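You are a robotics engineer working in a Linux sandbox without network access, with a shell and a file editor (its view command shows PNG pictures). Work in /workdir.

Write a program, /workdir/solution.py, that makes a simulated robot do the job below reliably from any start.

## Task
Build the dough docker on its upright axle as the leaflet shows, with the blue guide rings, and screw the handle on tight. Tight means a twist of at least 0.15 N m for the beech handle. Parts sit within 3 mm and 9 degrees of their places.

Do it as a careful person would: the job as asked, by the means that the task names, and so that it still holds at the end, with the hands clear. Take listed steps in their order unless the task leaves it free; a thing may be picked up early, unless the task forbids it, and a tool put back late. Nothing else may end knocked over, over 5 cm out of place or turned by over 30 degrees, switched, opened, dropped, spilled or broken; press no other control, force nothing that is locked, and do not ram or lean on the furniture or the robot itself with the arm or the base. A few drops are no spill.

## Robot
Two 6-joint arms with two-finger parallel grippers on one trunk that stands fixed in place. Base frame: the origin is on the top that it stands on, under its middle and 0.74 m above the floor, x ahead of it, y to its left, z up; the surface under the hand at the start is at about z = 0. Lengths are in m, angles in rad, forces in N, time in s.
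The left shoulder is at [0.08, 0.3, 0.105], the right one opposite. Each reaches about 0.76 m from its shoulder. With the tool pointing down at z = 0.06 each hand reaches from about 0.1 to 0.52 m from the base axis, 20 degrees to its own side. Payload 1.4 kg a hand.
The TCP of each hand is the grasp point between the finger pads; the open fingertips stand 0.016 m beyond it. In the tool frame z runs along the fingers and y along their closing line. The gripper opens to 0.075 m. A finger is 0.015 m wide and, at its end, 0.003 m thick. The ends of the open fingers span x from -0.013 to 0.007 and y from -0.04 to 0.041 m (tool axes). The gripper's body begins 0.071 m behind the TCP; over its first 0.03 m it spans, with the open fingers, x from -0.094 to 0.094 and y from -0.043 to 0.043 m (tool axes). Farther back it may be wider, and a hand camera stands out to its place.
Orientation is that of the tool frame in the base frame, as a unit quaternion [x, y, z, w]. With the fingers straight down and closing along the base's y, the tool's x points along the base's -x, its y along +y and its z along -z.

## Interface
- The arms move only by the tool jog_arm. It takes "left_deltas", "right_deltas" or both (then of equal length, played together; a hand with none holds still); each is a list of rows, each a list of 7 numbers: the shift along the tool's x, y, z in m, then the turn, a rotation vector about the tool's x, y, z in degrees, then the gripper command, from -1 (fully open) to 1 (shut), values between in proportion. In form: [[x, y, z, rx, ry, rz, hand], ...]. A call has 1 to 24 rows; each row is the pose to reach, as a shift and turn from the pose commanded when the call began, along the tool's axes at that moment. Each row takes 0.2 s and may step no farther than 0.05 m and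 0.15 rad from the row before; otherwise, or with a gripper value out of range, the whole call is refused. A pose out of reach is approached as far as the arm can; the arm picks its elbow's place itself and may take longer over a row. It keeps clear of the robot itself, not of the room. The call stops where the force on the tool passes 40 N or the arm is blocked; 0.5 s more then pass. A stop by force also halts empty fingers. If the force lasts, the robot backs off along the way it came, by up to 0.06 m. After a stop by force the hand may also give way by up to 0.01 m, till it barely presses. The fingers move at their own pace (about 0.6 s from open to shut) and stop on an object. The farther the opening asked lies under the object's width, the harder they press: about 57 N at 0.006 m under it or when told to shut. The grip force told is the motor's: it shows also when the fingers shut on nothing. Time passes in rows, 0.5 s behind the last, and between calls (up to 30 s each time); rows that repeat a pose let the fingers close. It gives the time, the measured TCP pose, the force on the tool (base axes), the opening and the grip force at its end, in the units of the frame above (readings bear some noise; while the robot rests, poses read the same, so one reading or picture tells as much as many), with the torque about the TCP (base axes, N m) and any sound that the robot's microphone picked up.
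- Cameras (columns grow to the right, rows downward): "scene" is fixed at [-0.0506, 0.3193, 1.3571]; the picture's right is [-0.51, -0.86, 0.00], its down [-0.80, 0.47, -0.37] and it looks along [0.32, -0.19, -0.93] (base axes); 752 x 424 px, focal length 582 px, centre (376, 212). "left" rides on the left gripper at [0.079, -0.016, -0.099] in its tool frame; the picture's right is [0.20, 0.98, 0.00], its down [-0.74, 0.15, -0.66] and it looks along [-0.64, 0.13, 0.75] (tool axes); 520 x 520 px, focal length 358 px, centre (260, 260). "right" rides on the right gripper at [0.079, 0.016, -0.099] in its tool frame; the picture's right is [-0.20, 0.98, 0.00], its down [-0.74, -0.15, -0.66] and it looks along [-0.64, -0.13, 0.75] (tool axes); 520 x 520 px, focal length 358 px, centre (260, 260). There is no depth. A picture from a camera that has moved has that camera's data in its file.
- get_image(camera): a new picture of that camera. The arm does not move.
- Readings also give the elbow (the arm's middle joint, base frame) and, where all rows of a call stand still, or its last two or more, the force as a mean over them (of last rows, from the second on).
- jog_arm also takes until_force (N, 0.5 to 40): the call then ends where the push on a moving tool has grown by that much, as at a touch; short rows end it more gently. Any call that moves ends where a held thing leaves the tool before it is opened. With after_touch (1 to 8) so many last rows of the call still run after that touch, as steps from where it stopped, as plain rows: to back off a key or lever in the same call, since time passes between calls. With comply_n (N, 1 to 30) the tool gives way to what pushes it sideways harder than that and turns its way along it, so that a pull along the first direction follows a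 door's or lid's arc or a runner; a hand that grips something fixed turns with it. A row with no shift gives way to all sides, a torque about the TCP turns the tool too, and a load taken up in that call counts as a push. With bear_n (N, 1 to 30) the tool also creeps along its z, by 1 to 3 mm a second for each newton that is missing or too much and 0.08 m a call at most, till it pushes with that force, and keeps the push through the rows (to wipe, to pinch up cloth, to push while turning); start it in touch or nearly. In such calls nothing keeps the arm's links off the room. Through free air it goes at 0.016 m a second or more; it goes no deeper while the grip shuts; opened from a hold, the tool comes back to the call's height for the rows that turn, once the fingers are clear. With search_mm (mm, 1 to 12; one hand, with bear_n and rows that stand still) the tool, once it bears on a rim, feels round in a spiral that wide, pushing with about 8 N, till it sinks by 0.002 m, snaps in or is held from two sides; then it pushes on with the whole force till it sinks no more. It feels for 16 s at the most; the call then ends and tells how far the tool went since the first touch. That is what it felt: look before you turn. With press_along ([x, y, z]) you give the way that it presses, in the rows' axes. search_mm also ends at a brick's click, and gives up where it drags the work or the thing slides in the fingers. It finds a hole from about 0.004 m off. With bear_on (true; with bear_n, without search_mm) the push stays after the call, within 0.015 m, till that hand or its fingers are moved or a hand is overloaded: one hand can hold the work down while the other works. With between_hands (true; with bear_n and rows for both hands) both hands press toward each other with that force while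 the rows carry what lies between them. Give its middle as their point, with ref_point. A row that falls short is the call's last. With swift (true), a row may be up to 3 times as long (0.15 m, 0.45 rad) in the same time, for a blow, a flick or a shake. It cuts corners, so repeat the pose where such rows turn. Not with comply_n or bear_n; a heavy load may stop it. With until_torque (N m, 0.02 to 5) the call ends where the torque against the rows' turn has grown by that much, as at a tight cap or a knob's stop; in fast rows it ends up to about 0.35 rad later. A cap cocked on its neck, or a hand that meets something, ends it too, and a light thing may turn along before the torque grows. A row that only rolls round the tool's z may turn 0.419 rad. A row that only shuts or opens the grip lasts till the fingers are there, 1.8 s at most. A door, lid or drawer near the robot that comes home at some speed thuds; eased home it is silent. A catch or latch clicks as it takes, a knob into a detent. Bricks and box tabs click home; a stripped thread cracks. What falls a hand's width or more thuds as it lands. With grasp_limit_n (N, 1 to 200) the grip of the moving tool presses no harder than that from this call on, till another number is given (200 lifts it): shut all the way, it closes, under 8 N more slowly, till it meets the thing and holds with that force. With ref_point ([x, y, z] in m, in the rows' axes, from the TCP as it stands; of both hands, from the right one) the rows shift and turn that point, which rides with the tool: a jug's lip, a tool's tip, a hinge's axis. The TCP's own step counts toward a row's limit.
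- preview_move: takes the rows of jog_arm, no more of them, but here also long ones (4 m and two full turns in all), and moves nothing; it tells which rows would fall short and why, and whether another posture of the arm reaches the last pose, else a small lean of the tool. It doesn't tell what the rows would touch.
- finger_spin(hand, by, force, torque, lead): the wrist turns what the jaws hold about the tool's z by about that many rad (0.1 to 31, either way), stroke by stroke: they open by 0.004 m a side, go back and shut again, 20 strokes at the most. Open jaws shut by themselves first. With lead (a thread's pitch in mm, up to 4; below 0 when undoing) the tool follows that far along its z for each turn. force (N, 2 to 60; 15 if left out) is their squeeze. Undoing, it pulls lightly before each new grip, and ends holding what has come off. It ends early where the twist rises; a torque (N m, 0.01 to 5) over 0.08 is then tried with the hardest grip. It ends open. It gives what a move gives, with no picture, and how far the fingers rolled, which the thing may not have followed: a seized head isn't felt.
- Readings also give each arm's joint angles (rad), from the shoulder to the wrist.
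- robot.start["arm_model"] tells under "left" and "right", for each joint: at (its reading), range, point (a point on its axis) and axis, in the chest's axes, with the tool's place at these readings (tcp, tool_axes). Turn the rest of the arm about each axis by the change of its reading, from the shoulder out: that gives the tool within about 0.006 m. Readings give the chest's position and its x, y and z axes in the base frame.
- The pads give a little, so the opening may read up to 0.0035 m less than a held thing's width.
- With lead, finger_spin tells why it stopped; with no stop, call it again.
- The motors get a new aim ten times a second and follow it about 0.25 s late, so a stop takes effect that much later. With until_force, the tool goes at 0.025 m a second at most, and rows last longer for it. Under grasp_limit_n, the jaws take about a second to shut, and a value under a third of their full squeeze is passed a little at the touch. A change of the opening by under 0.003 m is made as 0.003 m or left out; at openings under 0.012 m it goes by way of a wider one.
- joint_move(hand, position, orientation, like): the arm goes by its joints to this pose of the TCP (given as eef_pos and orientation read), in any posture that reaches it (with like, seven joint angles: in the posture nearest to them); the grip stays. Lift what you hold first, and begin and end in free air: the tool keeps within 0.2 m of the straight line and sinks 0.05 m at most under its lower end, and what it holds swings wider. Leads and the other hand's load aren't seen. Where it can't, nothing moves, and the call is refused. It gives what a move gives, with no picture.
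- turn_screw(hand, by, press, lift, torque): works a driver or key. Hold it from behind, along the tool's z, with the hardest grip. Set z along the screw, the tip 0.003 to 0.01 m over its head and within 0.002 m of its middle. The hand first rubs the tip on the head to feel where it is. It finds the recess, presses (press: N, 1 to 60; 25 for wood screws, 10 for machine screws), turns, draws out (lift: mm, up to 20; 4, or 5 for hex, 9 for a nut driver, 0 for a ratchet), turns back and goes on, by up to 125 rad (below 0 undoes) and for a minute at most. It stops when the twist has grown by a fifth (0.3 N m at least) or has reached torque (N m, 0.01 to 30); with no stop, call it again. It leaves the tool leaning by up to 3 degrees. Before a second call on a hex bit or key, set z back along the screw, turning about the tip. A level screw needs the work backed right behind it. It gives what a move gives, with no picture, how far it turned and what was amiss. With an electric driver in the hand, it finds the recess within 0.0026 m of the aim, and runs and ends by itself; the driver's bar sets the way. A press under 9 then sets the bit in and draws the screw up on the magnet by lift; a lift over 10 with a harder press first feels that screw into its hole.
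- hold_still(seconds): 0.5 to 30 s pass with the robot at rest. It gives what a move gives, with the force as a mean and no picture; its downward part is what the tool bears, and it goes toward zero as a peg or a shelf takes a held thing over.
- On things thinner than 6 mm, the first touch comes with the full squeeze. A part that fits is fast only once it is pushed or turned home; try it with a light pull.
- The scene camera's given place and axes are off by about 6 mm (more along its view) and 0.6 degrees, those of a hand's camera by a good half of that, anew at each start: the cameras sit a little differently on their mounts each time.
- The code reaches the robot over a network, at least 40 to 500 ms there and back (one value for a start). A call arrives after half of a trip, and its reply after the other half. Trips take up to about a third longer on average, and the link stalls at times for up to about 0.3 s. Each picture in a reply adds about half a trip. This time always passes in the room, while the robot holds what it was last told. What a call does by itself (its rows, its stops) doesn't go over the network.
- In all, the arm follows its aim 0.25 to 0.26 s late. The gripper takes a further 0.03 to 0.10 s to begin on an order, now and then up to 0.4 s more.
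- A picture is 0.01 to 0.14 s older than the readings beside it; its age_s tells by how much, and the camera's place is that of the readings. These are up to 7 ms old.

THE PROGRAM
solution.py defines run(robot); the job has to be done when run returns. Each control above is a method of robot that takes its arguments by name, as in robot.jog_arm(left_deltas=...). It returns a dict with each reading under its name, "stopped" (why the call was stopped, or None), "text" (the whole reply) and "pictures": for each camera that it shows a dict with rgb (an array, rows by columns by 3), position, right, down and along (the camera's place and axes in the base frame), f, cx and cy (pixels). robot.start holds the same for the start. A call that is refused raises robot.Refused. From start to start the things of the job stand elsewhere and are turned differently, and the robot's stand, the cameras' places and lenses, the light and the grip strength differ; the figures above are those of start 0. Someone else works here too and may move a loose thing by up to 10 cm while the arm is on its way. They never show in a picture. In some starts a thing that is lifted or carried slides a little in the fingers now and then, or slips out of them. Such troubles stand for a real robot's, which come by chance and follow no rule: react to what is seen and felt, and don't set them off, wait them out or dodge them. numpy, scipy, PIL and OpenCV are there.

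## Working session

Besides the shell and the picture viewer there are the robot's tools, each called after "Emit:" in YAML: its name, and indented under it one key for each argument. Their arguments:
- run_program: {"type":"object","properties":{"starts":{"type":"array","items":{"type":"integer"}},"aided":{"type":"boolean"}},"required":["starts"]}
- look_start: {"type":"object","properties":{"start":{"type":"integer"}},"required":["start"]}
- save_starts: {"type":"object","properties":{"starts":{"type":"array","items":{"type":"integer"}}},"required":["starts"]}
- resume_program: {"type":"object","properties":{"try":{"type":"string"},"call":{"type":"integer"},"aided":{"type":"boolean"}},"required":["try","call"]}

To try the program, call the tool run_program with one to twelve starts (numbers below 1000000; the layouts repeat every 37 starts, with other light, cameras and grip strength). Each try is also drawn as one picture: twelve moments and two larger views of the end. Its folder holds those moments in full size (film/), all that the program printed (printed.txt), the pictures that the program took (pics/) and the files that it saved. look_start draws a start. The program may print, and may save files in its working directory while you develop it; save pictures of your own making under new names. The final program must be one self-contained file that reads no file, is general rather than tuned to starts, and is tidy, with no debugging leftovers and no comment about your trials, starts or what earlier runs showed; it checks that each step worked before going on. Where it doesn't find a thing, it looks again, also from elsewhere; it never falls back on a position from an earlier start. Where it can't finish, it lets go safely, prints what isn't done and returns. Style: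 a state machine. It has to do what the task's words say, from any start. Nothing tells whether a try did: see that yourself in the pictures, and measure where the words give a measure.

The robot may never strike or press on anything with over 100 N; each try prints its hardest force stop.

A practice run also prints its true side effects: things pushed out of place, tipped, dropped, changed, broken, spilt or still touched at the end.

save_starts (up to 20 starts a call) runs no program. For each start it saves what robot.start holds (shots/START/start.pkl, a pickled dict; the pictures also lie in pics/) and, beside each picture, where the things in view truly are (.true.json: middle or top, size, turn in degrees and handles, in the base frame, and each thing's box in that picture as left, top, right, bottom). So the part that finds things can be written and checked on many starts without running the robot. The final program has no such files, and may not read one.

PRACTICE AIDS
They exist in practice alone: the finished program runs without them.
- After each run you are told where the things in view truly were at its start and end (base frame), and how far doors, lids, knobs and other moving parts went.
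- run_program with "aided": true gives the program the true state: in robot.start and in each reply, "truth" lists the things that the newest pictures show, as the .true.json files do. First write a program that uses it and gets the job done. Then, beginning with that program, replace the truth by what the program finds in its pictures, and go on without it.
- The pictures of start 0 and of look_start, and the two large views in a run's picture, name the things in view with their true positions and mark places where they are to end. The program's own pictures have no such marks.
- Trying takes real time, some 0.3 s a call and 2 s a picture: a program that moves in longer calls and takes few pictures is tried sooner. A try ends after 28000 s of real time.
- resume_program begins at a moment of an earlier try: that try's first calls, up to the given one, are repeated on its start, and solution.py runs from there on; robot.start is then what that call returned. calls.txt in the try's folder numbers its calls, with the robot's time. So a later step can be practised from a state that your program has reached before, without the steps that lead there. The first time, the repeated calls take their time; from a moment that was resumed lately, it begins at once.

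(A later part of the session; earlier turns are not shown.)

```bash
cd /workdir/dev; cat src/3_*.py
```

```text
# ---------------------------------------------------------------- cameras and arms

class SceneCamera:
    """The fixed camera; its errors are a small shift and turn."""

    spread = np.array([0.006] * 3 + [0.6 * DEG] * 3)

    def __init__(self):
        self.errors, self.wood, self.calibrated = np.zeros(6), None, False

    def reading(self, position, axes):
        return np.append(position, rotvec(axes))

    def place(self, readings, errors):
        return readings[:, :3] + errors[:3], rot(errors[3:]) @ rot(readings[:, 3:])


class Linkage:
    """An arm's kinematics in angles of its own: azimuth, three pitches, wrist swing and roll."""

    def __init__(self, model, chest):
        joints = [0, 1, 3, 4, 5, 6]
        points, axes = np.array(model["point"])[joints] + chest, unit(np.array(model["axis"])[joints])
        tcp, tool = np.array(model["tcp"]) + chest, rot(rotvec(np.array(model["tool_axes"]).T))
        wrist = points[5] + axes[5] * ((points[4] - points[5]) @ axes[5])
        self.base = points[0] * [1, 1, 0]
        self.shoulder = np.array([norm(points[1, :2] - self.base[:2]), points[1, 2]])
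        self.lengths = norm(np.diff([points[1], points[2], points[3], wrist], axis=0))
        self.wrist = tool.T @ (wrist - tcp)
        angles = self.angles(tcp, tool)
        side = np.cross(UP, heading(angles[0]))
        senses = np.sign((axes * [UP, side, side, side, heading(angles[0]), -tool[:, 2]]).sum(1))
        ranges = np.array(model["range"])[joints] - np.array(model["at"])[joints, None]
        self.low, self.high = np.sort(angles[:, None] + senses[:, None] * ranges).T

    def angles(self, position, rotation):
        """The angles for a pose, or NaN where it is too far."""
        wrist = position + rotation @ self.wrist - self.base
        turn = azimuth(wrist)
        local = np.swapaxes(rot(turn[..., None] * UP), -1, -2) @ rotation * [-1, 1, -1]
        pitch = np.pi + np.arctan2(local[..., 0, 2], local[..., 2, 2])
        swing, roll = -np.arcsin(np.clip(local[..., 1, 2], -1, 1)), np.arctan2(local[..., 1, 0], local[..., 1, 1])
        upper, fore, hand = self.lengths
        out = norm(wrist[..., :2]) - self.shoulder[0] - hand * np.sin(pitch)
        up = wrist[..., 2] - self.shoulder[1] - hand * np.cos(pitch)
        cosine = (out ** 2 + up ** 2 - upper ** 2 - fore ** 2) / (2 * upper * fore)
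        elbow = np.arccos(np.where(abs(cosine) < 1, cosine, np.nan))
        lift = np.arctan2(out, up) - np.arctan2(fore * np.sin(elbow), upper + fore * np.cos(elbow))
        return np.stack([turn, lift, elbow, pitch - lift - elbow, swing, roll], -1)

    def chain(self, angles):
        """The tool's pose, and the shoulder, elbow, forearm's end and wrist."""
        out, pitches = heading(angles[..., 0])[..., None, :], np.cumsum(angles[..., 1:4], -1)[..., None]
        links = self.lengths[:, None] * (out * np.sin(pitches) + UP * np.cos(pitches))
        shoulder = self.base + out * self.shoulder[0] + UP * self.shoulder[1]
        points = np.cumsum(np.concatenate([shoulder, links], -2), -2)
        euler = np.stack([pitches[..., 2, 0] - np.pi, angles[..., 4], angles[..., 5]], -1)
        rotation = rot(angles[..., :1] * UP) @ Rotation.from_euler("YXZ", euler).as_matrix() * [-1, 1, -1]
        return points[..., 3, :] - rotation @ self.wrist, rotation, points

    def margin(self, angles):
        """How far the angles are from the nearest joint limit, a stretched elbow or a wrist right over the foot."""
        room = np.minimum(angles - self.low, self.high - angles).min(-1)
        out = self.shoulder[0] + np.sin(np.cumsum(angles[..., 1:4], -1)) @ self.lengths
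        return np.nan_to_num(np.minimum.reduce([room, angles[..., 2] - 0.3, (out - 0.04) / 0.2]), nan=-1.0)


# Spheres (x, y, z, radius) in the tool frame; a finger's y counts from its inner face.
FINGER_SPHERES = np.array([[0.004, 0.001, 0.0135, 0.003], [-0.004, 0.001, 0.013, 0.0035], [-0.003, 0.0, 0.0, 0.008],
                           [-0.01, 0.0, -0.018, 0.014], [-0.013, 0.006, -0.043, 0.02], [-0.05, 0.012, -0.048, 0.017],
                           [-0.08, 0.02, -0.054, 0.014]])
HAND_SPHERES = np.array([[x, y, -0.082, 0.022] for x in (-0.012, -0.045, -0.078) for y in (-0.03, 0.0, 0.03)]
                        + [[-0.044, 0, -0.12, 0.034], [-0.044, 0, -0.16, 0.034], [0.01, 0, -0.12, 0.01],
                           [0.035, 0, -0.118, 0.01], [0.06, 0, -0.116, 0.012]])
FINGER_HULL = np.array([[-0.046, 0, -0.055], [-0.021, 0, -0.004], [-0.007, 0, 0.016], [0.007, 0, 0.016],
                        [0.007, 0.003, 0.016], [0.007, 0.025, -0.05], [0.007, 0.025, -0.066], [0.007, 0, -0.066]])
# The open fingertips as the left hand's camera sees them from its nominal mount.
FINGERTIP_OUTLINES = [np.array([[114.4, 235.8], [121.6, 228.9], [155.0, 190.4], [161.8, 191.5], [161.1, 217.8], [153.9, 259.4]]),
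                      np.array([[342.2, 289.9], [346.8, 249.2], [356.4, 227.2], [363.4, 226.8], [392.8, 273.2]])]
MOUNT = np.array([0.07893, -0.01638, -0.0996])
MOUNT_AXES = np.array([[0.204, 0.979, 0.0], [-0.7385, 0.1538, -0.6565], [-0.6427, 0.1339, 0.7543]]).T


class Arm:
    """One arm with its camera. All poses that go in or out are true ones, not the motors' readings."""

    # Errors: joint offsets, sag, play of the first joint, the foot's shift and tilt, the camera's mount.
    spread = np.array([1.0 * DEG] * 3 + [2.5 * DEG] * 3 + [2 * DEG] * 4 + [0.15 * DEG] + [0.008] * 3
                      + [0.5 * DEG] * 2 + [0.003] * 3 + [0.35 * DEG] * 3)

    def __init__(self, robot, side):
        self.robot, self.side = robot, side
        self.links = Linkage(robot.start["arm_model"][side], np.array(robot.start["chest position"]))
        self.base = self.links.base
        self.mirror = np.array([1.0, 1.0 if side == "left" else -1.0, 1.0])
        self.mount = MOUNT * self.mirror
        self.mount_axes = rot(rotvec(self.mirror[:, None] * MOUNT_AXES * self.mirror[[1, 0, 2]]))
        self.errors, self.wood, self.fingertips, self.calibrated = np.zeros(len(self.spread)), None, None, False
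        self.offsets, self.play, self.read_angles = [], 0.0, None
        self.opening, self.load, self.span = OPENING, NO_LOAD, None
        yaw = self.mirror[1] * 60 * DEG
        self.rest = self.links.angles(self.base + 0.2 * heading(yaw) + 0.33 * UP, leaning(yaw, 50 * DEG))
        self.take(robot.start)
        self.aim, self.trim, self.relaxing = self.read, np.zeros(6), False

    # -- what the arm and its camera really do

    def take(self, reply):
        self.read = np.array(reply[self.side + "_eef_pos"]), Rotation.from_quat(reply[self.side + "_orientation"]).as_matrix()
        self.force, self.moment = np.array(reply[self.side + "_force"]), np.array(reply[self.side + "_moment"])
        self.width = reply[self.side + "_grip_width"]
        angles = self.links.angles(*self.read)
        if self.read_angles is not None:
            self.play = float(np.clip(self.play + (angles[0] - self.read_angles[0]) / (0.3 * DEG), -1, 1))
        self.read_angles = angles

    def reading(self, position, axes):
        """The joint angles behind a picture's camera place, which reads a little off the TCP's."""
        rotation = axes @ self.mount_axes.T
        position = position - rotation @ self.mount
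        self.offsets.append(position - self.read[0])
        return np.append(self.links.angles(position, rotation), self.play)

    def bent(self, readings, errors):
        """The true tool poses for rows of read angles and play."""
        angles = readings[..., :6].copy()
        position, rotation, points = self.links.chain(angles)
        levers = (position + rotation @ [-0.04, 0, -0.1])[..., None, :] - points
        out = heading(angles[..., 0])[..., None, :]
        sag = np.concatenate([(levers * out).sum(-1)[..., :3], (levers * np.cross(UP, out)).sum(-1)[..., 3:]], -1)
        angles += errors[:6]
        angles[..., 1:5] += errors[6:10] * sag
        angles[..., 0] += errors[10] * readings[..., 6]
        position, rotation, _ = self.links.chain(angles)
        tilt = rot([*errors[14:16], 0])
        return (position - self.base) @ tilt.T + self.base + errors[11:14], tilt @ rotation

    def camera_in_tool(self, errors):
        return self.mount + errors[16:19], rot(errors[19:22]) @ self.mount_axes

    def place(self, readings, errors):
        position, rotation = self.bent(readings, errors)
        mount, axes = self.camera_in_tool(errors)
        return position + rotation @ mount, rotation @ axes

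    def true(self, position, rotation, play=0.0):
        angles = self.links.angles(position + np.mean(self.offsets or [np.zeros(3)], 0), rotation)
        return self.bent(np.concatenate([angles, np.full_like(angles[..., :1], play)], -1), self.errors)

    @property
    def pose(self):
        return self.true(*self.read, self.play)

    def as_read(self, position, rotation):
        """What the motors read at true poses; NaN where these are out of reach."""
        read = position, rotation
        for _ in range(2):
            true = self.true(*read)
            read = read[0] + position - true[0], rotation @ np.swapaxes(true[1], -1, -2) @ read[1]
        return read

    def angles(self, position, rotation):
        return self.links.angles(*self.as_read(position, rotation))

    def spheres(self, angles, opening=None, load=None):
        """Centres and radii of spheres round the load, the fingers, the hand and the arm, in this order."""
        opening, load = opening or max(self.width, self.opening), self.load if load is None else load
        fingers = ((FINGER_SPHERES + [0, opening / 2, 0, 0])[:, None] * [[1, 1, 1, 1], [1, -1, 1, 1]]).reshape(-1, 4)
        local = np.vstack([load, fingers, HAND_SPHERES, [*(1.1 * self.mount), 0.023]])
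        position, rotation = self.bent(np.concatenate([angles, np.zeros_like(angles[..., :1])], -1), self.errors)
        hand = position[..., None, :] + local[:, :3] @ np.swapaxes(rotation, -1, -2)
        points = self.links.chain(angles)[2] + self.errors[11:14]
        shoulder, elbow, end, wrist = np.moveaxis(points, -2, 0)
        side = np.cross(UP, heading(angles[..., 0]))
        motor = wrist + 0.065 * np.cross(unit(wrist - end), side)
        crank = elbow + 0.06 * np.cross(unit(end - elbow), side)
        arm = [motor, wrist, end] + [end + (crank - end) * t for t in (0.26, 0.52, 0.78)] + [(elbow + crank) / 2]
        arm += [elbow + (shoulder - elbow) * t for t in (0.2, 0.4, 0.6, 0.8, 1.0)]
        radii = np.append(local[:, 3], [0.04, 0.04, 0.045, 0.04, 0.04, 0.045, 0.07, 0.05, 0.045, 0.045, 0.047, 0.048])
        return np.concatenate([hand, np.stack(arm, -2)], -2), radii

    def hide_fingers(self, view):
        position, rotation = self.bent(view.reading, self.errors)
        for side in (1, -1):
            hull = view.project(position + (FINGER_HULL + [0, self.width / 2, 0]) * [1, side, 1] @ rotation.T)
            cv2.fillConvexPoly(view.hidden, cv2.convexHull(np.round(hull).astype(np.int32)), 1)
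        view.hidden[405:] = 1
        view.hidden = cv2.dilate(view.hidden, np.ones((5, 5) if self.fingertips is not None else (41, 41), np.uint8))

    def find_fingertips(self, views):
        """Measures where the open fingertips stand in the pictures, which fixes the camera's mount."""
        image = np.percentile([view.rgb[..., 0] for view in views], 75, axis=0).astype(np.float32)
        image = image if self.side == "left" else image[:, ::-1].copy()
        found = []
        for outline, side in zip(FINGERTIP_OUTLINES, (-1, 1)):
            counts = (norm(np.diff(outline, axis=0)) / 2).astype(int)
            pixels = np.vstack([a + (b - a) * (np.arange(n)[:, None] + 0.5) / n for a, b, n in zip(outline, outline[1:], counts)])
            normals = np.repeat(unit(np.diff(outline, axis=0))[:, ::-1] * [1, -1], counts, 0)
            shifts = grid(np.arange(-26.0, 27), np.arange(-26.0, 27))
            inner, outer = ((pixels + shifts[:, None] + step * normals).astype(int) for step in (-2, 2))
            contrast = np.log((image[outer[..., 1], outer[..., 0]] + 5) / (image[inner[..., 1], inner[..., 0]] + 5))
            shift = shifts[np.tanh(3 * contrast).sum(1).argmax()]
            for reach in (3, 2, 2):
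                offsets, strength = find_edges(-image, pixels + shift, normals, reach)
                weighted = normals.T * np.clip(strength, 0.01, 20) / (1 + offsets ** 2)
                shift = shift + np.linalg.solve(weighted @ normals, weighted @ offsets)
            point = np.array([0.003, side * OPENING / 2, 0.012]) * self.mirror
            local = (point - self.mount) @ self.mount_axes
            found.append((point, local[:2] / local[2] + shift * self.mirror[[1, 0]] / views[0].f))
        self.fingertips = [np.array(column) for column in zip(*found)]

    # -- moving

    def send(self, poses, **options):
        """Plays poses, given as the motors read them, one a row."""
        grip = float(np.clip(1 - 2 * self.opening / OPENING, -1, 1))
        for first in range(0, len(poses), 24):
            batch, (position, rotation) = poses[first:first + 24], self.aim
            rows = [[*(rotation.T @ (p - position)).tolist(), *(rotvec(rotation.T @ r) / DEG).tolist(), grip] for p, r in batch]
            reply = self.robot.jog_arm(**{self.side + "_deltas": rows}, **options)
            self.take(reply)
            self.aim = batch[-1]
            if reply["stopped"]:
                self.aim, self.trim = self.read, np.zeros(6)
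            if self.span and not self.spans(self.span):
                self.load, self.span = NO_LOAD, None
                raise Slipped(f"the part slipped out of the {self.side} hand")
            if reply["stopped"]:
                raise Stopped(f"the {self.side} arm was {reply['stopped']}")
            if norm(self.aim[0] - self.read[0]) > 0.04 and not self.relaxing:
                self.relax()
                raise Stopped(f"the {self.side} arm fell short")

    def relax(self):
        """Brings the aim back to where the arm is."""
        self.relaxing, self.trim = True, np.zeros(6)
        try:
            self.follow([self.read])
        finally:
            self.relaxing = False

    def follow(self, poses, step=0.03, turn=0.11):
        """Moves through read poses, by at most step and turn a row."""
        poses = [self.aim, *poses]
        costs = [max(norm(b[0] - a[0]) / step, norm(rotvec(b[1] @ a[1].T)) / turn, 1e-6) for a, b in zip(poses, poses[1:])]
        run, rows = np.append(0, np.cumsum(costs)), []
        for at in np.linspace(0, run[-1], int(np.ceil(run[-1])) + 1)[1:]:
            index = min(np.searchsorted(run, at), len(costs)) - 1
            (p, r), (next_p, next_r), part = poses[index], poses[index + 1], (at - run[index]) / costs[index]
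            rows.append((p + (next_p - p) * part, rot(rotvec(next_r @ r.T) * part) @ r))
        self.send(rows)

    def move(self, *poses, **options):
        """Moves in straight lines through true poses, keeping the trim against the joints' friction."""
        angles = np.array([self.angles(*pose) for pose in poses]) + self.trim
        if self.links.margin(angles).min() < -0.03:
            raise Trouble(f"the {self.side} arm cannot reach")
        self.follow(list(zip(*self.links.chain(angles)[:2])), **options)

    def miss(self, pose, point=np.zeros(3)):
        """How far a point that rides with the tool still is from where a pose would put it."""
        position, rotation = self.pose
        return pose[0] - position + (pose[1] - rotation) @ point

    def correct(self, pose, point=np.zeros(3)):
        """Trims the next moves by most of the present miss, mainly with the big joints."""
        positions, rotations, _ = self.links.chain(self.read_angles + np.vstack([np.zeros(6), np.eye(6) * 1e-4]))
        points = positions + rotations @ point
        slopes = np.hstack([points[1:] - points[0], 0.04 * rotvec(rotations[1:] @ rotations[0].T)]) / 1e-4
        miss = np.append(self.miss(pose, point), 0.04 * rotvec(pose[1] @ self.pose[1].T))
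        step = np.linalg.solve(slopes @ slopes.T + np.diag([0.02, 0.02, 0.02, 0.06, 0.06, 0.06]) ** 2, slopes @ miss)
        self.trim = np.clip(self.trim + 0.85 * step, -3 * DEG, 3 * DEG)

    def sink(self, pose, heights, point=np.zeros(3)):
        """Comes down over a pose in steps, so that friction stays the same while the misses are trimmed away."""
        for height in heights:
            stage = pose[0] + height * UP, pose[1]
            self.move(stage, step=0.012)
            miss = self.miss(stage, point)  #DBG
            self.correct(stage, point)
        dbg("   sink", height, (miss * 1e3).round(1))  #DBG

    def grip(self, opening, force=200):
        self.opening, self.load, self.span = opening, NO_LOAD, None
        self.send([self.aim] * 3, grasp_limit_n=force)

    def spans(self, width):
        """Whether the shut jaws hold something of about a width."""
        return abs(self.width - width) < 0.005
```

```bash
cd /workdir/dev; cat src/4_*.py
```

```text
# ---------------------------------------------------------------- what is known of the table

def capsule(points, start, end, radius):
    start, line = np.array(start), np.subtract(end, start)
    along = np.clip((points - start) @ line / (line @ line), 0, 1)
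    return norm(points - start - along[..., None] * line) - radius


def column(across, z, top):
    """Distance to something that stands on the table, from the level distance to its side."""
    return np.hypot(np.maximum(across, 0), np.maximum(z - top, 0)) + np.minimum(np.maximum(across, z - top), 0)


def box(x, y, half_x, half_y):
    return column(abs(x) - half_x, abs(y), half_y)


def between(start, end):
    return np.linspace(start, end, int(abs(end - start).max() / 0.035) + 2)[1:]


def table_cells(middle, radius, step=0.04):
    cells = grid(np.arange(-0.04, 0.72, step), np.arange(-0.6, 0.9, step), [0.0])
    return cells[norm(cells[:, :2] - middle) < radius]


class Thing:
    """A disc or the handle, lying on the table; the handle's yaw is its heading from the ferrule."""

    def __init__(self, kind, xy, yaw=0.0):
        self.kind, self.xy, self.yaw, self.sightings, self.present = kind, xy, yaw, [], True
        if kind in DISCS:
            self.span, self.length, self.height, self.axis = DISCS[kind].span, DISCS[kind].height, DISCS[kind].height, UP
        else:
            self.span, self.length, self.height, self.axis = HANDLE_FLATS, HANDLE_LENGTH, 2 * HANDLE_RADIUS, heading(yaw)

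    @property
    def centre(self):
        return np.append(self.xy, self.height / 2)

    @property
    def sure(self):
        """Whether it was seen well enough, or laid there by the robot."""
        return not self.sightings or self.support > 3

    @property
    def support(self):
        return sum(sighting.distance ** -2 for sighting in self.sightings)

    def distance(self, points):
        if self.kind in DISCS:
            return column(norm(points[..., :2] - self.xy) - self.span / 2, points[..., 2], self.height)
        return capsule(points, self.centre - 0.026 * self.axis, self.centre + 0.026 * self.axis, HANDLE_RADIUS)


class World:
    """Takes pictures, and keeps the map of the table and the calibration that follow from them."""

    VOXEL, CORNER, VOXELS, TALLEST = 0.01, np.array([-0.2, -0.8, 0.0]), (100, 180, 36), 0.27

    def __init__(self, robot):
        self.robot, self.scene = robot, SceneCamera()
        self.arms = [Arm(robot, "left"), Arm(robot, "right")]
        self.views, self.things, self.random = [], [], np.random.default_rng(0)
        self.stand = self.clutter = self.leaflet = None
        self.stand_yaw = 0.0
        self.tip = Thing("tip", None)
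        self.seat, self.axle_top = SEAT_Z, TIP_Z

    def view(self, picture, camera):
        view = View(picture, camera)
        for arm in self.arms:
            centres, radii = arm.spheres(arm.read_angles)
            if arm is camera:
                arm.hide_fingers(view)
                centres, radii = centres[-5:], radii[-5:]
            view.hide_spheres(centres, radii)
        view.classify()
        return view

    def picture(self, camera):
        name = "scene" if camera is self.scene else camera.side
        return self.view(self.robot.get_image(camera=name)["pictures"][name], camera)

    def look(self, camera):
        """Takes a picture and enters the discs that it shows."""
        view = self.picture(camera)
        self.enter(view)
        return view

    def enter(self, view):
        """Adds the discs that a view shows, and strikes out those whose places it shows empty."""
        view.sightings = [sighting for sighting in sight_discs(view) if not self.on_stack(sighting)]
        known = [thing for thing in self.things if thing.present and thing.kind in DISCS]
        view.shed("blue", "red", "brass")
        self.views.append(view)
        self.assign(view.sightings, 0.008)
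        if not view.camera.calibrated:
            return
        for thing in known:
            near = view.camera is self.scene or norm(thing.centre - view.position) < 0.45
            if near and all(sighting.view is not view for sighting in thing.sightings):
                bare, visible = view.share("table", thing.centre + circle(0.35 * thing.span, 0.3 * thing.height))
                nudged = any(new.present and new.sure and new.kind == thing.kind and new not in known
                             and thing.distance(new.centre) < 0.3 * new.span for new in self.things)
                if nudged or (bare > 0.75 and visible > 0.8 and view.steepness(thing.centre) > 0.35):
                    thing.present = False
                    dbg("gone", thing.kind, thing.xy, nudged)  #DBG
        self.weed()

    def thin_out(self):
        """Keeps no more of the views so far than it takes to find the handle and the clutter."""
        for view in self.views:
            view.rgb = None
            view.shed("white", "dark")

    def on_stack(self, sighting):
        """Whether the line of sight meets the parts on the axle."""
        if self.seat == SEAT_Z:
            return False
        stack = np.append(self.stand, 0) + np.linspace(SEAT_Z, self.seat, 6)[:, None] * UP
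        return norm(np.cross(stack - sighting.view.position, sighting.view.ray(sighting.pixel))).min() < 0.028

    def assign(self, sightings, gate):
        """Gives each sighting to the thing that lies within the gate of its line of sight, or to a new one."""
        for sighting in sightings:
            view, ray = sighting.view, sighting.view.ray(sighting.pixel)
            rivals = [(norm(np.cross(thing.centre - view.position, ray)), index) for index, thing in enumerate(self.things)
                      if thing.present and thing.kind == sighting.kind and all(s.view is not view for s in thing.sightings)]
            miss, index = min(rivals, default=(np.inf, None))
            if miss > gate:
                self.things.append(Thing(sighting.kind, None))
            thing = self.things[-1 if miss > gate else index]
            thing.sightings.append(sighting)
            if thing.xy is None or view.camera.calibrated:
                thing.xy = np.average([s.view.at_height(s.pixel, s.z)[:2] for s in thing.sightings], 0,
                                      [(s.view.ray(s.pixel)[2] / s.distance) ** 4 for s in thing.sightings])

    def weed(self):
        """Strikes out the things that overlap better seen ones, as shadows and far sightings do."""
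        things = sorted((thing for thing in self.things if thing.present), key=lambda t: t.support if t.sightings else 10)
        for index, thing in enumerate(things):
            if thing.sightings and any(other.distance(thing.centre) < 0.15 * thing.span for other in things[index + 1:]):
                thing.present = False
                dbg("weed", thing.kind, thing.xy, len(thing.sightings))  #DBG

    def unassign(self, arm):
        for thing in self.things:
            thing.sightings = [sighting for sighting in thing.sightings if sighting.view.camera is not arm]
        self.things = [thing for thing in self.things if thing.sightings]

    def forget(self, arm):
        """Throws away all that an arm's camera has shown."""
        self.unassign(arm)
        self.views = [view for view in self.views if view.camera is not arm]
        arm.errors, arm.fingertips = np.zeros(len(arm.spread)), None
        self.adjust()

    def calibrate(self, arm):
        """Sorts an arm's sightings into things afresh, with gates that narrow as the cameras come to agree."""
        views = [view for view in self.views if view.camera is arm]
        arm.find_fingertips(views)
        for gate in (0.045, 0.02, 0.008):
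            self.unassign(arm)
            self.assign(sorted((s for view in views for s in view.sightings), key=lambda s: s.distance), gate)
            self.adjust(softness=gate / 0.008)
        self.find_stand()
        self.find_clutter()

    def adjust(self, softness=1.0):
        """Bundle adjustment of the arms' and cameras' errors and the things' places."""
        things = [thing for thing in [*self.things, self.tip] if len(thing.sightings) > 1]
        cameras = [*self.arms, self.scene]
        ends = np.cumsum([len(camera.spread) for camera in cameras])
        groups = []
        for camera in cameras:
            seen = [(index, s) for index, thing in enumerate(things) for s in thing.sightings if s.view.camera is camera]
            groups.append([np.array(column) for column in zip(*[
                (index, s.view.reading, s.z, (s.pixel - s.view.centre) / s.view.f, s.distance, s.view.f, s.vagueness)
                for index, s in seen])])

        def misses(values):
            *errors, places = np.split(values, ends)
            rows = [values[:ends[-1]]]
            for camera, scaled, group in zip(cameras, errors, groups):
                if group:
                    index, readings, z, flat, distance, f, vagueness = group
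                    position, axes = camera.place(readings, scaled * camera.spread)
                    points = np.column_stack([places.reshape(-1, 2)[index] / 100, z])
                    local = np.einsum("ni,nij->nj", points - position, axes)
                    miss = np.column_stack([(local[:, :2] / local[:, 2:] - flat) * f[:, None] / 0.6,
                                            (norm(local) / distance - 1) / vagueness]) / softness
                    rows.append((miss / (1 + (miss ** 2).sum(1, keepdims=True) / 6) ** 0.42).ravel())
                if camera is not self.scene and camera.fingertips is not None:
                    mount, axes = camera.camera_in_tool(scaled * camera.spread)
                    local = (camera.fingertips[0] - mount) @ axes
                    rows.append((local[:, :2] / local[:, 2:] - camera.fingertips[1]).ravel() / 0.0007)
            return np.concatenate(rows)

        start = np.concatenate([camera.errors / camera.spread for camera in cameras] + [100 * thing.xy for thing in things])
        *errors, places = np.split(least_squares(misses, start, max_nfev=15, ftol=1e-4).x, ends)
        for camera, scaled in zip(cameras, errors):
            camera.errors = scaled * camera.spread
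        for view in self.views:
            view.update()
        for thing in self.things:
            for sighting in thing.sightings[:1]:
                thing.xy = sighting.view.at_height(sighting.pixel, sighting.z)[:2]
        for thing, xy in zip(things, places.reshape(-1, 2) / 100):
            thing.xy = xy

    def find_stand(self):
        """Finds the stand by its colours, then its place and turn by its plate, and the leaflet near it."""
        places = grid(np.arange(0.12, 0.65, 0.01), np.arange(-0.6, 0.75, 0.01), [0.0])
        places = places[np.min([norm(places - arm.base) for arm in self.arms], 0) > 0.14]
        place, rating = best_match(self.views, STAND, places, np.array([0.01, 0.01, 0]))
        dbg("stand", place, rating)  #DBG
        if rating > 0.4:
            places = place + grid(*[np.arange(-0.02, 0.021, 0.004)] * 2, np.arange(-90, 90, 6) * DEG)
            place, rating = best_match(self.views, PLATE, places, np.array([0.004, 0.004, 6 * DEG]))
            self.stand, self.stand_yaw = place[:2], place[2]
            dbg("plate", place * [1, 1, 1 / DEG], rating)  #DBG
            self.find_leaflet()

    def find_leaflet(self):
        """Finds the foot of the leaflet, whose face leans back and so leaves room over the parts before it."""
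        places = grid(np.arange(0.1, 0.8, 0.01), np.arange(-0.7, 0.9, 0.01), [0.0])
        places = places[norm(places[:, :2] - self.stand) < 0.4]
        places = places[match(self.views, [("white", circle(0.012, 0.004, 6)), ("table", circle(0.012, 0, 6))], places) > 0.4]
        if len(places):
            places = (places[:, None] + grid([0], [0], np.arange(-90, 90, 7.5) * DEG)).reshape(-1, 3)
            place, rating = best_match(self.views, LEAFLET, places, np.array([0.012, 0.012, 4 * DEG]))
            self.leaflet = place if rating > 0.7 else None
            dbg("leaflet", place * [1, 1, 1 / DEG], rating)  #DBG

    def find_tip(self, arm):
        """Measures the axle's tip in the hand cameras' views and calibrates the arms by it; tells how many of an arm's views agree."""
        self.tip.xy = self.stand if self.tip.xy is None else self.tip.xy
        views = [view for view in self.views if view.camera is not self.scene and view.camera.calibrated]
        for reach in (0.014, 0.005):
            sightings = (sight_tip(view, np.append(self.tip.xy, TIP_Z), 0.045, reach) for view in views)
            self.tip.sightings = [sighting for sighting in sightings if sighting]
            self.adjust(softness=3)
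            self.adjust()
        tip = np.append(self.tip.xy, TIP_Z)
        dbg("tip", self.tip.xy, self.stand, [(s.view.camera.side[0], *(s.view.project(tip) - s.pixel).round(1).tolist()) for s in self.tip.sightings])  #DBG
        return sum(s.view.camera is arm and norm(s.view.project(tip) - s.pixel) < 3 for s in self.tip.sightings)

    def find_handle(self, views):
        """The handle as some views show it, or None; a handle that was known elsewhere is struck out."""
        places = grid(np.arange(-0.1, 0.7, 0.008), np.arange(-0.6, 0.85, 0.008), [0.0])
        places = places[match(views, [("beech", 0.018 * UP[None])], places) > 0.5]
        places = places[abs(norm(places[:, :2] - self.stand) - 0.3) < 0.25]
        if len(places):
            places = (places[:, None] + grid([0], [0], np.arange(0, 360, 15) * DEG)).reshape(-1, 3)
            place, rating = best_match(views, HANDLE, places, np.array([0.008, 0.008, 15 * DEG]))
            dbg("handle", place * [1, 1, 1 / DEG], rating)  #DBG
            if rating > 0.75:
                for thing in self.things:
                    thing.present = thing.present and thing.kind != "handle"
                self.things.append(Thing("handle", place[:2], place[2]))
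                return self.things[-1]
        return None

    def bare(self, points):
        """Whether the views see bare table behind the points."""
        bare = seen = 0
        for view in self.views:
            share, visible = view.share("table", points[..., None, :])
            weight = visible * view.steepness(points) ** 2
            bare, seen = bare + share * weight, seen + weight
        return bare > np.maximum(0.3 * seen, 0.08)

    def find_clutter(self):
        """Maps the distance to all unknown things: whatever is left after carving out the free lines of sight."""
        cells = grid(np.arange(self.VOXELS[0]), np.arange(self.VOXELS[1]), [0]) * self.VOXEL + self.CORNER
        covered = ~self.bare(cells)
        levels = np.array([0.02, 0.035, 0.06, 0.1, 0.15, 0.2])
        heights = np.zeros(len(cells))
        heights[covered] = np.where(self.bare(cells[covered, None] + levels[:, None] * UP), levels, self.TALLEST).min(1)
        known = np.min([self.distances(cells, but=("table", "clutter", *self.things))]
                       + [thing.distance(cells) for thing in self.things if thing.sure], 0)
        heights[(known < 0.012) | ((known < 0.035) & (heights < 0.07))] = 0
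        heights = cv2.medianBlur(heights.reshape(self.VOXELS[:2]).astype(np.float32), 3)
        self.heights = heights  #DBG
        free = np.arange(self.VOXELS[2]) * self.VOXEL >= heights[..., None]
        self.clutter = (distance_transform_edt(free) - 0.8) * self.VOXEL

    def distances(self, points, but=()):
        """Distance of points from what stands on the table; 'but' lists what is left out."""
        x, y, z = np.moveaxis(points, -1, 0)
        found = [column(np.hypot(x, y) - 0.048, z, 0.07), column(np.hypot(x, y) - 0.04, z, 0.13),
                 capsule(points, [0, 0, 0.1], [-0.17, 0, 0.55], 0.026)]
        if "table" not in but:
            found.append(z)
        found += [column(box(x - arm.base[0], y - arm.base[1], 0.046, 0.114), z, 0.062) for arm in self.arms]
        if self.leaflet is not None:
            back, along, _ = np.moveaxis((points - self.leaflet * [1, 1, 0]) @ rot(self.leaflet[2] * UP), -1, 0)
            face = (abs(back - LEAFLET_SLOPE * LEAFLET_HEIGHT) + LEAFLET_SLOPE * (z - LEAFLET_HEIGHT)) / np.hypot(1, LEAFLET_SLOPE)
            wall = 2 * LEAFLET_SLOPE * LEAFLET_HEIGHT - back
            found += [column(column(face, abs(along), LEAFLET_WIDTH / 2 + 0.005), z, LEAFLET_HEIGHT) - 0.002, wall]
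        if self.stand is not None:
            across = norm(points[..., :2] - self.stand)
            along, aside, _ = np.moveaxis((points - np.append(self.stand, 0)) @ rot(self.stand_yaw * UP), -1, 0)
            found += [column(box(along, aside, 0.04, 0.05), z, 0.005), column(box(along, aside, 0.021, 0.024) - 0.004, z, 0.05),
                      column(across - 0.016, z, SEAT_Z)]
            if "axle" not in but:
                found += [column(across - 0.029, z, self.seat if self.seat > SEAT_Z else 0),
                          column(across - (0.008 if self.axle_top == TIP_Z else HANDLE_RADIUS), z, self.axle_top)]
        found += [thing.distance(points) for thing in self.things if thing.present and thing not in but]
        if "clutter" not in but:
            found.append(z - self.TALLEST if self.clutter is None else
                         map_coordinates(self.clutter, np.moveaxis(points - self.CORNER, -1, 0) / self.VOXEL, order=1, mode="nearest"))
        return np.minimum.reduce(found)

    def clearance(self, arm, angles, but=(), **hand):
        """The least gap round an arm at rows of angles, with the other at rest; negative where it collides or cannot reach."""
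        gaps = 0.5 * (arm.links.margin(angles) - 0.03)
        reachable = gaps > -0.03
        if reachable.any():
            centres, radii = arm.spheres(angles[reachable], **hand)
            gap = np.minimum((self.distances(centres[:, :-6], but) - radii[:-6]).min(1),
                             (self.distances(centres[:, -6:-3], (*but, "clutter")) - radii[-6:-3]).min(1))
            above = (centres[..., 2] - radii)[:, -len(HAND_SPHERES) - 21:].min(1)
            other = self.arms[arm is self.arms[0]]
            other_centres, other_radii = other.spheres(other.rest)
            apart = norm(centres[:, :, None] - other_centres[-24::2]) - radii[:, None] - other_radii[-24::2] - 0.07
            folded = norm(centres[:, :-12, None] - centres[:, None, -6:]) - radii[:-12, None] - radii[-6:]
            gaps[reachable] = np.minimum.reduce([gaps[reachable], gap, above, apart.min((1, 2)), folded.min((1, 2))])
        return gaps

    def waypoints(self, arm, ends, scatter):
        """Joint angles for a path to pass through: drawn back from its ends, raised, swung round and scattered."""
        position, rotation, _ = arm.links.chain(ends.repeat(12, 0))
        _, back, up = grid([0, 1], [0, 0.03, 0.07], [0, 0.03, 0.08, 0.15]).T
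        drawn = arm.links.angles(position - back[:, None] * rotation[..., 2] + up[:, None] * UP, rotation)[back + up > 0]
        lifted = (ends[:, None] + grid([0], [0, -0.15, -0.35, -0.6], [-0.3, 0, 0.3], [0], [0], [0])).reshape(-1, 6)
        swung = np.column_stack([lifted[::-1, 0], lifted[:, 1:]])
        scattered = [lifted + self.random.normal(0, 0.6 * self.random.random(), lifted.shape) for _ in range(scatter)]
        nodes = np.vstack([drawn, lifted, swung, *scattered])
        return nodes[self.clearance(arm, nodes) > 0.008]

    def route(self, arm, goal, scatter=2):
        """The corners of a path in joint angles from the arm's aim to the goal that keeps clear, or None."""
        ends = np.array([arm.links.angles(*arm.aim), goal])
        gaps = self.clearance(arm, ends)
        if gaps[1] < -0.01:
            return None
        nodes = np.vstack([ends, self.waypoints(arm, ends, scatter)])
        lengths, clear = norm((nodes[:, None] - nodes) * [1, 1, 1, 0.4, 0.4, 0.3]) + 0.2, set()
        for _ in range(500):
            before = dijkstra(lengths, indices=1, return_predecessors=True)[1]
            if before[0] < 0:
                break
            path = [0]
            while path[-1] != 1:
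                path.append(before[path[-1]])
            for a, b in (edge for edge in zip(path, path[1:]) if edge not in clear):
                line = between(nodes[a], nodes[b])
                needed = np.minimum(gaps, 0.012) - 0.002 + 0.04 * np.maximum(norm(line[:, None] - ends) - 0.1, 0)
                if (self.clearance(arm, line) < np.minimum(needed.min(1), 0.018)).any():
                    lengths[a, b] = lengths[b, a] = np.inf
                    break
                clear.add((a, b))
            else:
                return nodes[path]
        return None

    def travel(self, arm, *goals):
        """Moves an arm round whatever is in the way to the first of some joint angles that it can get to."""
        for scatter in (2, 12):
            for index, goal in enumerate(goals):
                path = self.route(arm, goal, scatter)
                if path is not None:
                    arm.trim = np.zeros(6)
                    for start, end in zip(path, path[1:]):
                        arm.follow(list(zip(*arm.links.chain(between(start, end))[:2])))
                    return index
        raise NoWay(f"the {arm.side} arm has no free way")

    def look_over(self, arm, targets, weights=1.0, since=0):
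        """Takes a picture from where the hand's camera best sees those targets that it has seen least."""
        def sharpness(position, axes):
            rays = targets - position[:, None]
            local = rays @ axes
            framed = (abs(local[..., 0]) < 0.6 * local[..., 2]) & (abs(local[..., 1] + 0.36 * local[..., 2]) < 0.28 * local[..., 2])
            return framed * ramp(-unit(rays)[..., 2], 0.35, 0.8) / np.maximum(norm(rays), 0.25)

        seen = sum(sharpness(view.position[None], view.axes[None])[0] * view.pixels(targets)[1]
                   for view in self.views[since:] if view.camera is arm)
        angles = self.random.uniform([-1.3, -1.0, 0.5, 2.0, -0.8, -1.9], [1.3, 0.9, 2.4, 3.3, 0.8, 1.9], (6000, 6))
        angles[:, 0] += azimuth(targets.mean(0) - arm.base)
        angles[:, 3] -= angles[:, 1] + angles[:, 2]
        angles = angles[arm.links.margin(angles) > 0.1]
        ratings = (sharpness(*arm.place(np.pad(angles, [(0, 0), (0, 1)]), arm.errors)) * weights / (1 + seen) ** 1.5).sum(1)
        angles = angles[np.argsort(-ratings)[:600]]
        with suppress(NoWay):
            self.travel(arm, *angles[self.clearance(arm, angles) > 0.035][:6])
        return self.look(arm)
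```

```bash
cd /workdir/dev; cat src/5_*.py
```

```text
# ---------------------------------------------------------------- choosing grasps

# How a part sits in the hand: the middle of its lower face in the tool frame, and the lean that sets it upright.
Hold = namedtuple("Hold", "point lean")
# A grasp is a row (turn, lean, tilt). yaw is the hand's heading at the axle; without one, place is
# the (x, y, turn) to which the part must be moved first.
Plan = namedtuple("Plan", "cost arm thing grasp yaw place")

DISC_GRASPS = grid(np.arange(0, 360, 6), [-36, -24, -12, 0, 8, 15, 24, 30, 33, 36, 39, 42, 45], [0]) * DEG
HANDLE_GRASPS = grid([0, 180], np.arange(-45, 46, 5), np.arange(-36, 37, 12)) * DEG
ABOVE = 0.05


def opening_for(thing):
    return min(thing.span + (0.03 if thing.kind == "handle" else 0.018), OPENING)


def grasp_pose(thing, grasp, centre=None):
    """The tool's pose with the part between the pads and the fingertips just clear of the table."""
    centre = thing.centre if centre is None else centre
    turn, lean, tilt = np.moveaxis(grasp, -1, 0)
    rotation = rot(tilt[..., None] * heading(thing.yaw + turn)) @ leaning(thing.yaw + turn, lean)
    handle = thing.kind == "handle"
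    position = centre + handle * 0.008 * thing.axis - (not handle) * 0.0065 * np.sin(lean)[..., None] * rotation[..., 0]
    lowest = position[..., 2] + abs(rotation[..., 2, :]) @ [-0.0067, -opening_for(thing) / 2 - 0.003, -0.016]
    floor = centre[2] - thing.height / 2 + (0.003 if handle else 0.0013)
    return position + ((floor - lowest) / rotation[..., 2, 2])[..., None] * rotation[..., 2], rotation


def hold_of(thing, centre, pose):
    """The hold on a part with a given middle; the jaws centre it along their closing line."""
    position, rotation = pose
    across, _, along = -thing.axis @ rotation
    return Hold((centre - thing.axis * thing.length / 2 - position) @ rotation * [1, 0, 1], np.arctan2(across, along))


def upright(hold):
    """The part's axis in the tool frame."""
    return -np.array([np.sin(hold.lean), 0, np.cos(hold.lean)])


def over(point, hold, yaw):
    """The tool's pose that holds a part upright with its lower face at a point."""
    rotation = leaning(yaw, hold.lean)
    return point - rotation @ hold.point, rotation


def shifted(pose, thing, places):
    """The tool's poses after it has moved a part to places (x, y, turn)."""
    turns = rot(places[..., 2:] * UP)
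    return apply(turns, pose[0] - thing.centre * [1, 1, 0]) + places * [1, 1, 0], turns @ pose[1]


def raised(pose):
    return pose[0] + ABOVE * UP, pose[1]


class Planner:
    """Finds grasps by which a part can be taken from the table and set on the axle."""

    def __init__(self, world):
        self.world, self.yaws = world, {}
        self.arms, self.builders, self.blocked = [], [], []
        self.room = 0.002

    def plan(self, todo, working):
        """The next move towards mounting the first of the parts still to do, or None."""
        parts = [thing for thing in self.world.things
                 if thing.present and thing.kind in todo and norm(thing.xy - self.world.stand) < 0.55]
        return next(filter(None, self.options(sorted(parts, key=lambda thing: not thing.sure), todo[0], working)), None)

    def options(self, parts, kind, working):
        """Yields plans, the most wanted first, and None for those that do not work out."""
        wanted = [thing for thing in parts if thing.kind == kind]
        self.room = 0.002
        for thing in parts:
            if thing.sure and self.shut_in(thing, parts):
                yield self.detour(thing)
        for self.room in (0.002, -0.004):
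            for sure in (True, False):
                things = [thing for thing in wanted if thing.sure == sure]
                plans = [plan for arm in self.builders for thing in things if (plan := self.direct(arm, thing))]
                yield min(plans, key=lambda plan: plan.cost + (plan.arm is not working), default=None)
                yield from map(self.detour, things)
            for thing in wanted:
                for other in parts:
                    if other is not thing and norm(other.xy - thing.xy) < 0.1 and self.can_grip(thing, other):
                        yield self.detour(other)

    def can_grip(self, thing, *but):
        return any(len(self.grasps(arm, thing, *but)[0]) for arm in self.arms)

    def shut_in(self, thing, parts):
        """Whether the finished stack would leave too little room to grip a part."""
        if norm(thing.xy - self.world.stand) > 0.13:
            return False
        seat, room = self.world.seat, self.room
        self.world.seat, self.room = SHOULDER_Z, 0.004
        found = self.can_grip(thing, *parts)
        self.world.seat, self.room = seat, room
        return not found

    def block(self, arm, pose):
        """Keeps an arm from trying again what did not work at a pose."""
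        self.blocked.append((arm, arm.angles(*pose)))

    def gaps(self, arm, pose, thing, *but):
        """The room round the open hand on its way down to poses at the table."""
        low, high = arm.angles(*pose), arm.angles(*raised(pose))
        gaps = np.min([self.world.clearance(arm, angles, but=(thing, "table", *but), opening=opening_for(thing), load=NO_LOAD)
                       for angles in (low, high)], 0)
        for other, angles in self.blocked:
            gaps[(other is arm) & (norm(low - angles) < 0.35)] = -1
        return gaps

    def axle_yaw(self, arm, kind, hold):
        """The heading nearest to the arm's own at which it can bring a part over the axle and down, or NaN."""
        key = arm.side, kind == "handle", round(hold.lean / DEG)
        if key not in self.yaws:
            tip = np.append(self.world.stand, TIP_Z)
            yaws = azimuth(tip - arm.base) + np.array(sorted(range(-60, 61, 10), key=abs)) * DEG
            poses = [over(tip + height * UP, hold, yaws) for height in (ABOVE, 0, -0.015 if kind == "handle" else -0.075)]
            gaps = np.min([self.world.clearance(arm, arm.angles(*pose), but=("axle",), opening=OPENING, load=NO_LOAD)
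                           for pose in poses], 0)
            self.yaws[key] = yaws[np.argmax(gaps > 0.012)] if gaps.max() > 0.012 else np.nan
        return self.yaws[key]

    def grasps(self, arm, thing, *but):
        """The grasps that have room, the best first, and their costs."""
        grasps = HANDLE_GRASPS if thing.kind == "handle" else DISC_GRASPS
        pose = grasp_pose(thing, grasps)
        gaps, angles = self.gaps(arm, pose, thing, *but), arm.angles(*pose)
        usual = -10 * DEG if thing.kind == "handle" else 33 * DEG
        costs = (-np.minimum(gaps, 0.014) / 0.003 - np.minimum(gaps, 0.004) / 0.001 + abs(grasps[:, 1] - usual) * 2.5
                 + abs(grasps[:, 2]) * 5 + abs(angles[:, 4]) - np.minimum(arm.links.margin(angles), 0.15) * 10)
        order = [index for index in np.argsort(costs) if gaps[index] > self.room]
        return grasps[order], costs[order]

    def direct(self, arm, thing, *but):
        """The best plan to take a part straight to the axle, or None."""
        for grasp, cost in zip(*self.grasps(arm, thing, *but)):
            yaw = self.axle_yaw(arm, thing.kind, hold_of(thing, thing.centre, grasp_pose(thing, grasp)))
            if np.isfinite(yaw):
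                return Plan(cost, arm, thing, grasp, yaw, None)
        return None

    def places(self, arm, thing, pose):
        """Free places (x, y, turn) where a part gripped in a pose can be laid, those handiest for building first."""
        base = self.builders[0].base
        cells = grid(np.arange(0.1, 0.6, 0.03), np.arange(-0.45, 0.75, 0.03), [thing.height / 2])
        room = self.world.distances(cells, but=(thing, "table")) - max(thing.span, thing.length) / 2
        costs = abs(norm(cells - base) - 0.33) / 0.05 + norm(cells - thing.centre) / 0.3 - np.minimum(room, 0.06) / 0.015
        near = (norm(cells - arm.base) < 0.58) & (norm(cells[:, :2] - self.world.stand) < 0.4)
        best = [index for index in np.argsort(costs) if room[index] > 0.018 and near[index]][:90]
        turns = np.arange(-180, 180, 20) * DEG
        places = (cells[best, None] * [1, 1, 0] + turns[:, None] * UP).reshape(-1, 3)
        costs = np.repeat(costs[best], len(turns)) + 0.2 * abs(places[:, 2])
        if thing.kind == "handle":
            costs += 3 * np.maximum(abs(wrap(thing.yaw + places[:, 2] - azimuth(places - base))) - 1, 0)
        gaps = self.gaps(arm, shifted(pose, thing, places), thing) if best else costs
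        return places[[index for index in np.argsort(costs) if gaps[index] > 0.01]]

    def detour(self, thing):
        """A plan to move a part to where it can be taken to the axle, or else at least nearer to that."""
        options = [(cost, arm, grasp) for arm in self.arms for grasp, cost in zip(*self.grasps(arm, thing))]
        options.sort(key=lambda option: option[0])
        fallback = None
        for cost, arm, grasp in options[::max(len(options) // 8, 1)]:
            for place in self.places(arm, thing, grasp_pose(thing, grasp))[:60:5]:
                fallback = fallback or Plan(cost, arm, thing, grasp, None, place)
                moved = Thing(thing.kind, place[:2], thing.yaw + place[2])
                if any(self.direct(builder, moved, thing) for builder in self.builders):
                    return Plan(cost, arm, thing, grasp, None, place)
        return fallback

    def strokes(self, hold_point, middle, working):
        """The arm, lean, first heading and angle of the longest stroke that turns the handle by whole flats."""
        options = []
        for arm in sorted(self.builders, key=lambda arm: arm is not working):
            yaws = azimuth(middle - arm.base) + np.arange(90, -91, -5) * DEG
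            for lean in np.arange(35, 101, 5) * DEG:
                poses = over(middle, Hold(hold_point, lean), yaws)
                angles = arm.angles(*poses)
                gaps, outside = (self.world.clearance(arm, at, but=("axle",), opening=0.06, load=NO_LOAD)
                                 for at in (angles, arm.angles(*raised(poses))))
                ease = np.minimum(np.minimum(gaps * 8, arm.links.margin(angles)), 0.3) - (lean < 44 * DEG) * 0.05
                for steps in (24, 12, 9):
                    for first in range(len(yaws) - steps):
                        span, entry = slice(first, first + steps + 1), outside[first + steps // 2]
                        if ease[span].min() > 0.1 and entry > 0.008 and abs(np.diff(angles[span], axis=0)).max() < 0.3:
                            rating = steps + ease[span].min() + 0.1 * ease[span].mean()
                            options.append((rating, arm, lean, yaws[first], steps * 5 * DEG))
            if options and max(option[-1] for option in options) > 1:
                break
        if not options:
            raise Trouble("there is no room to turn the handle")
        return max(options, key=lambda option: option[0])[1:]
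```

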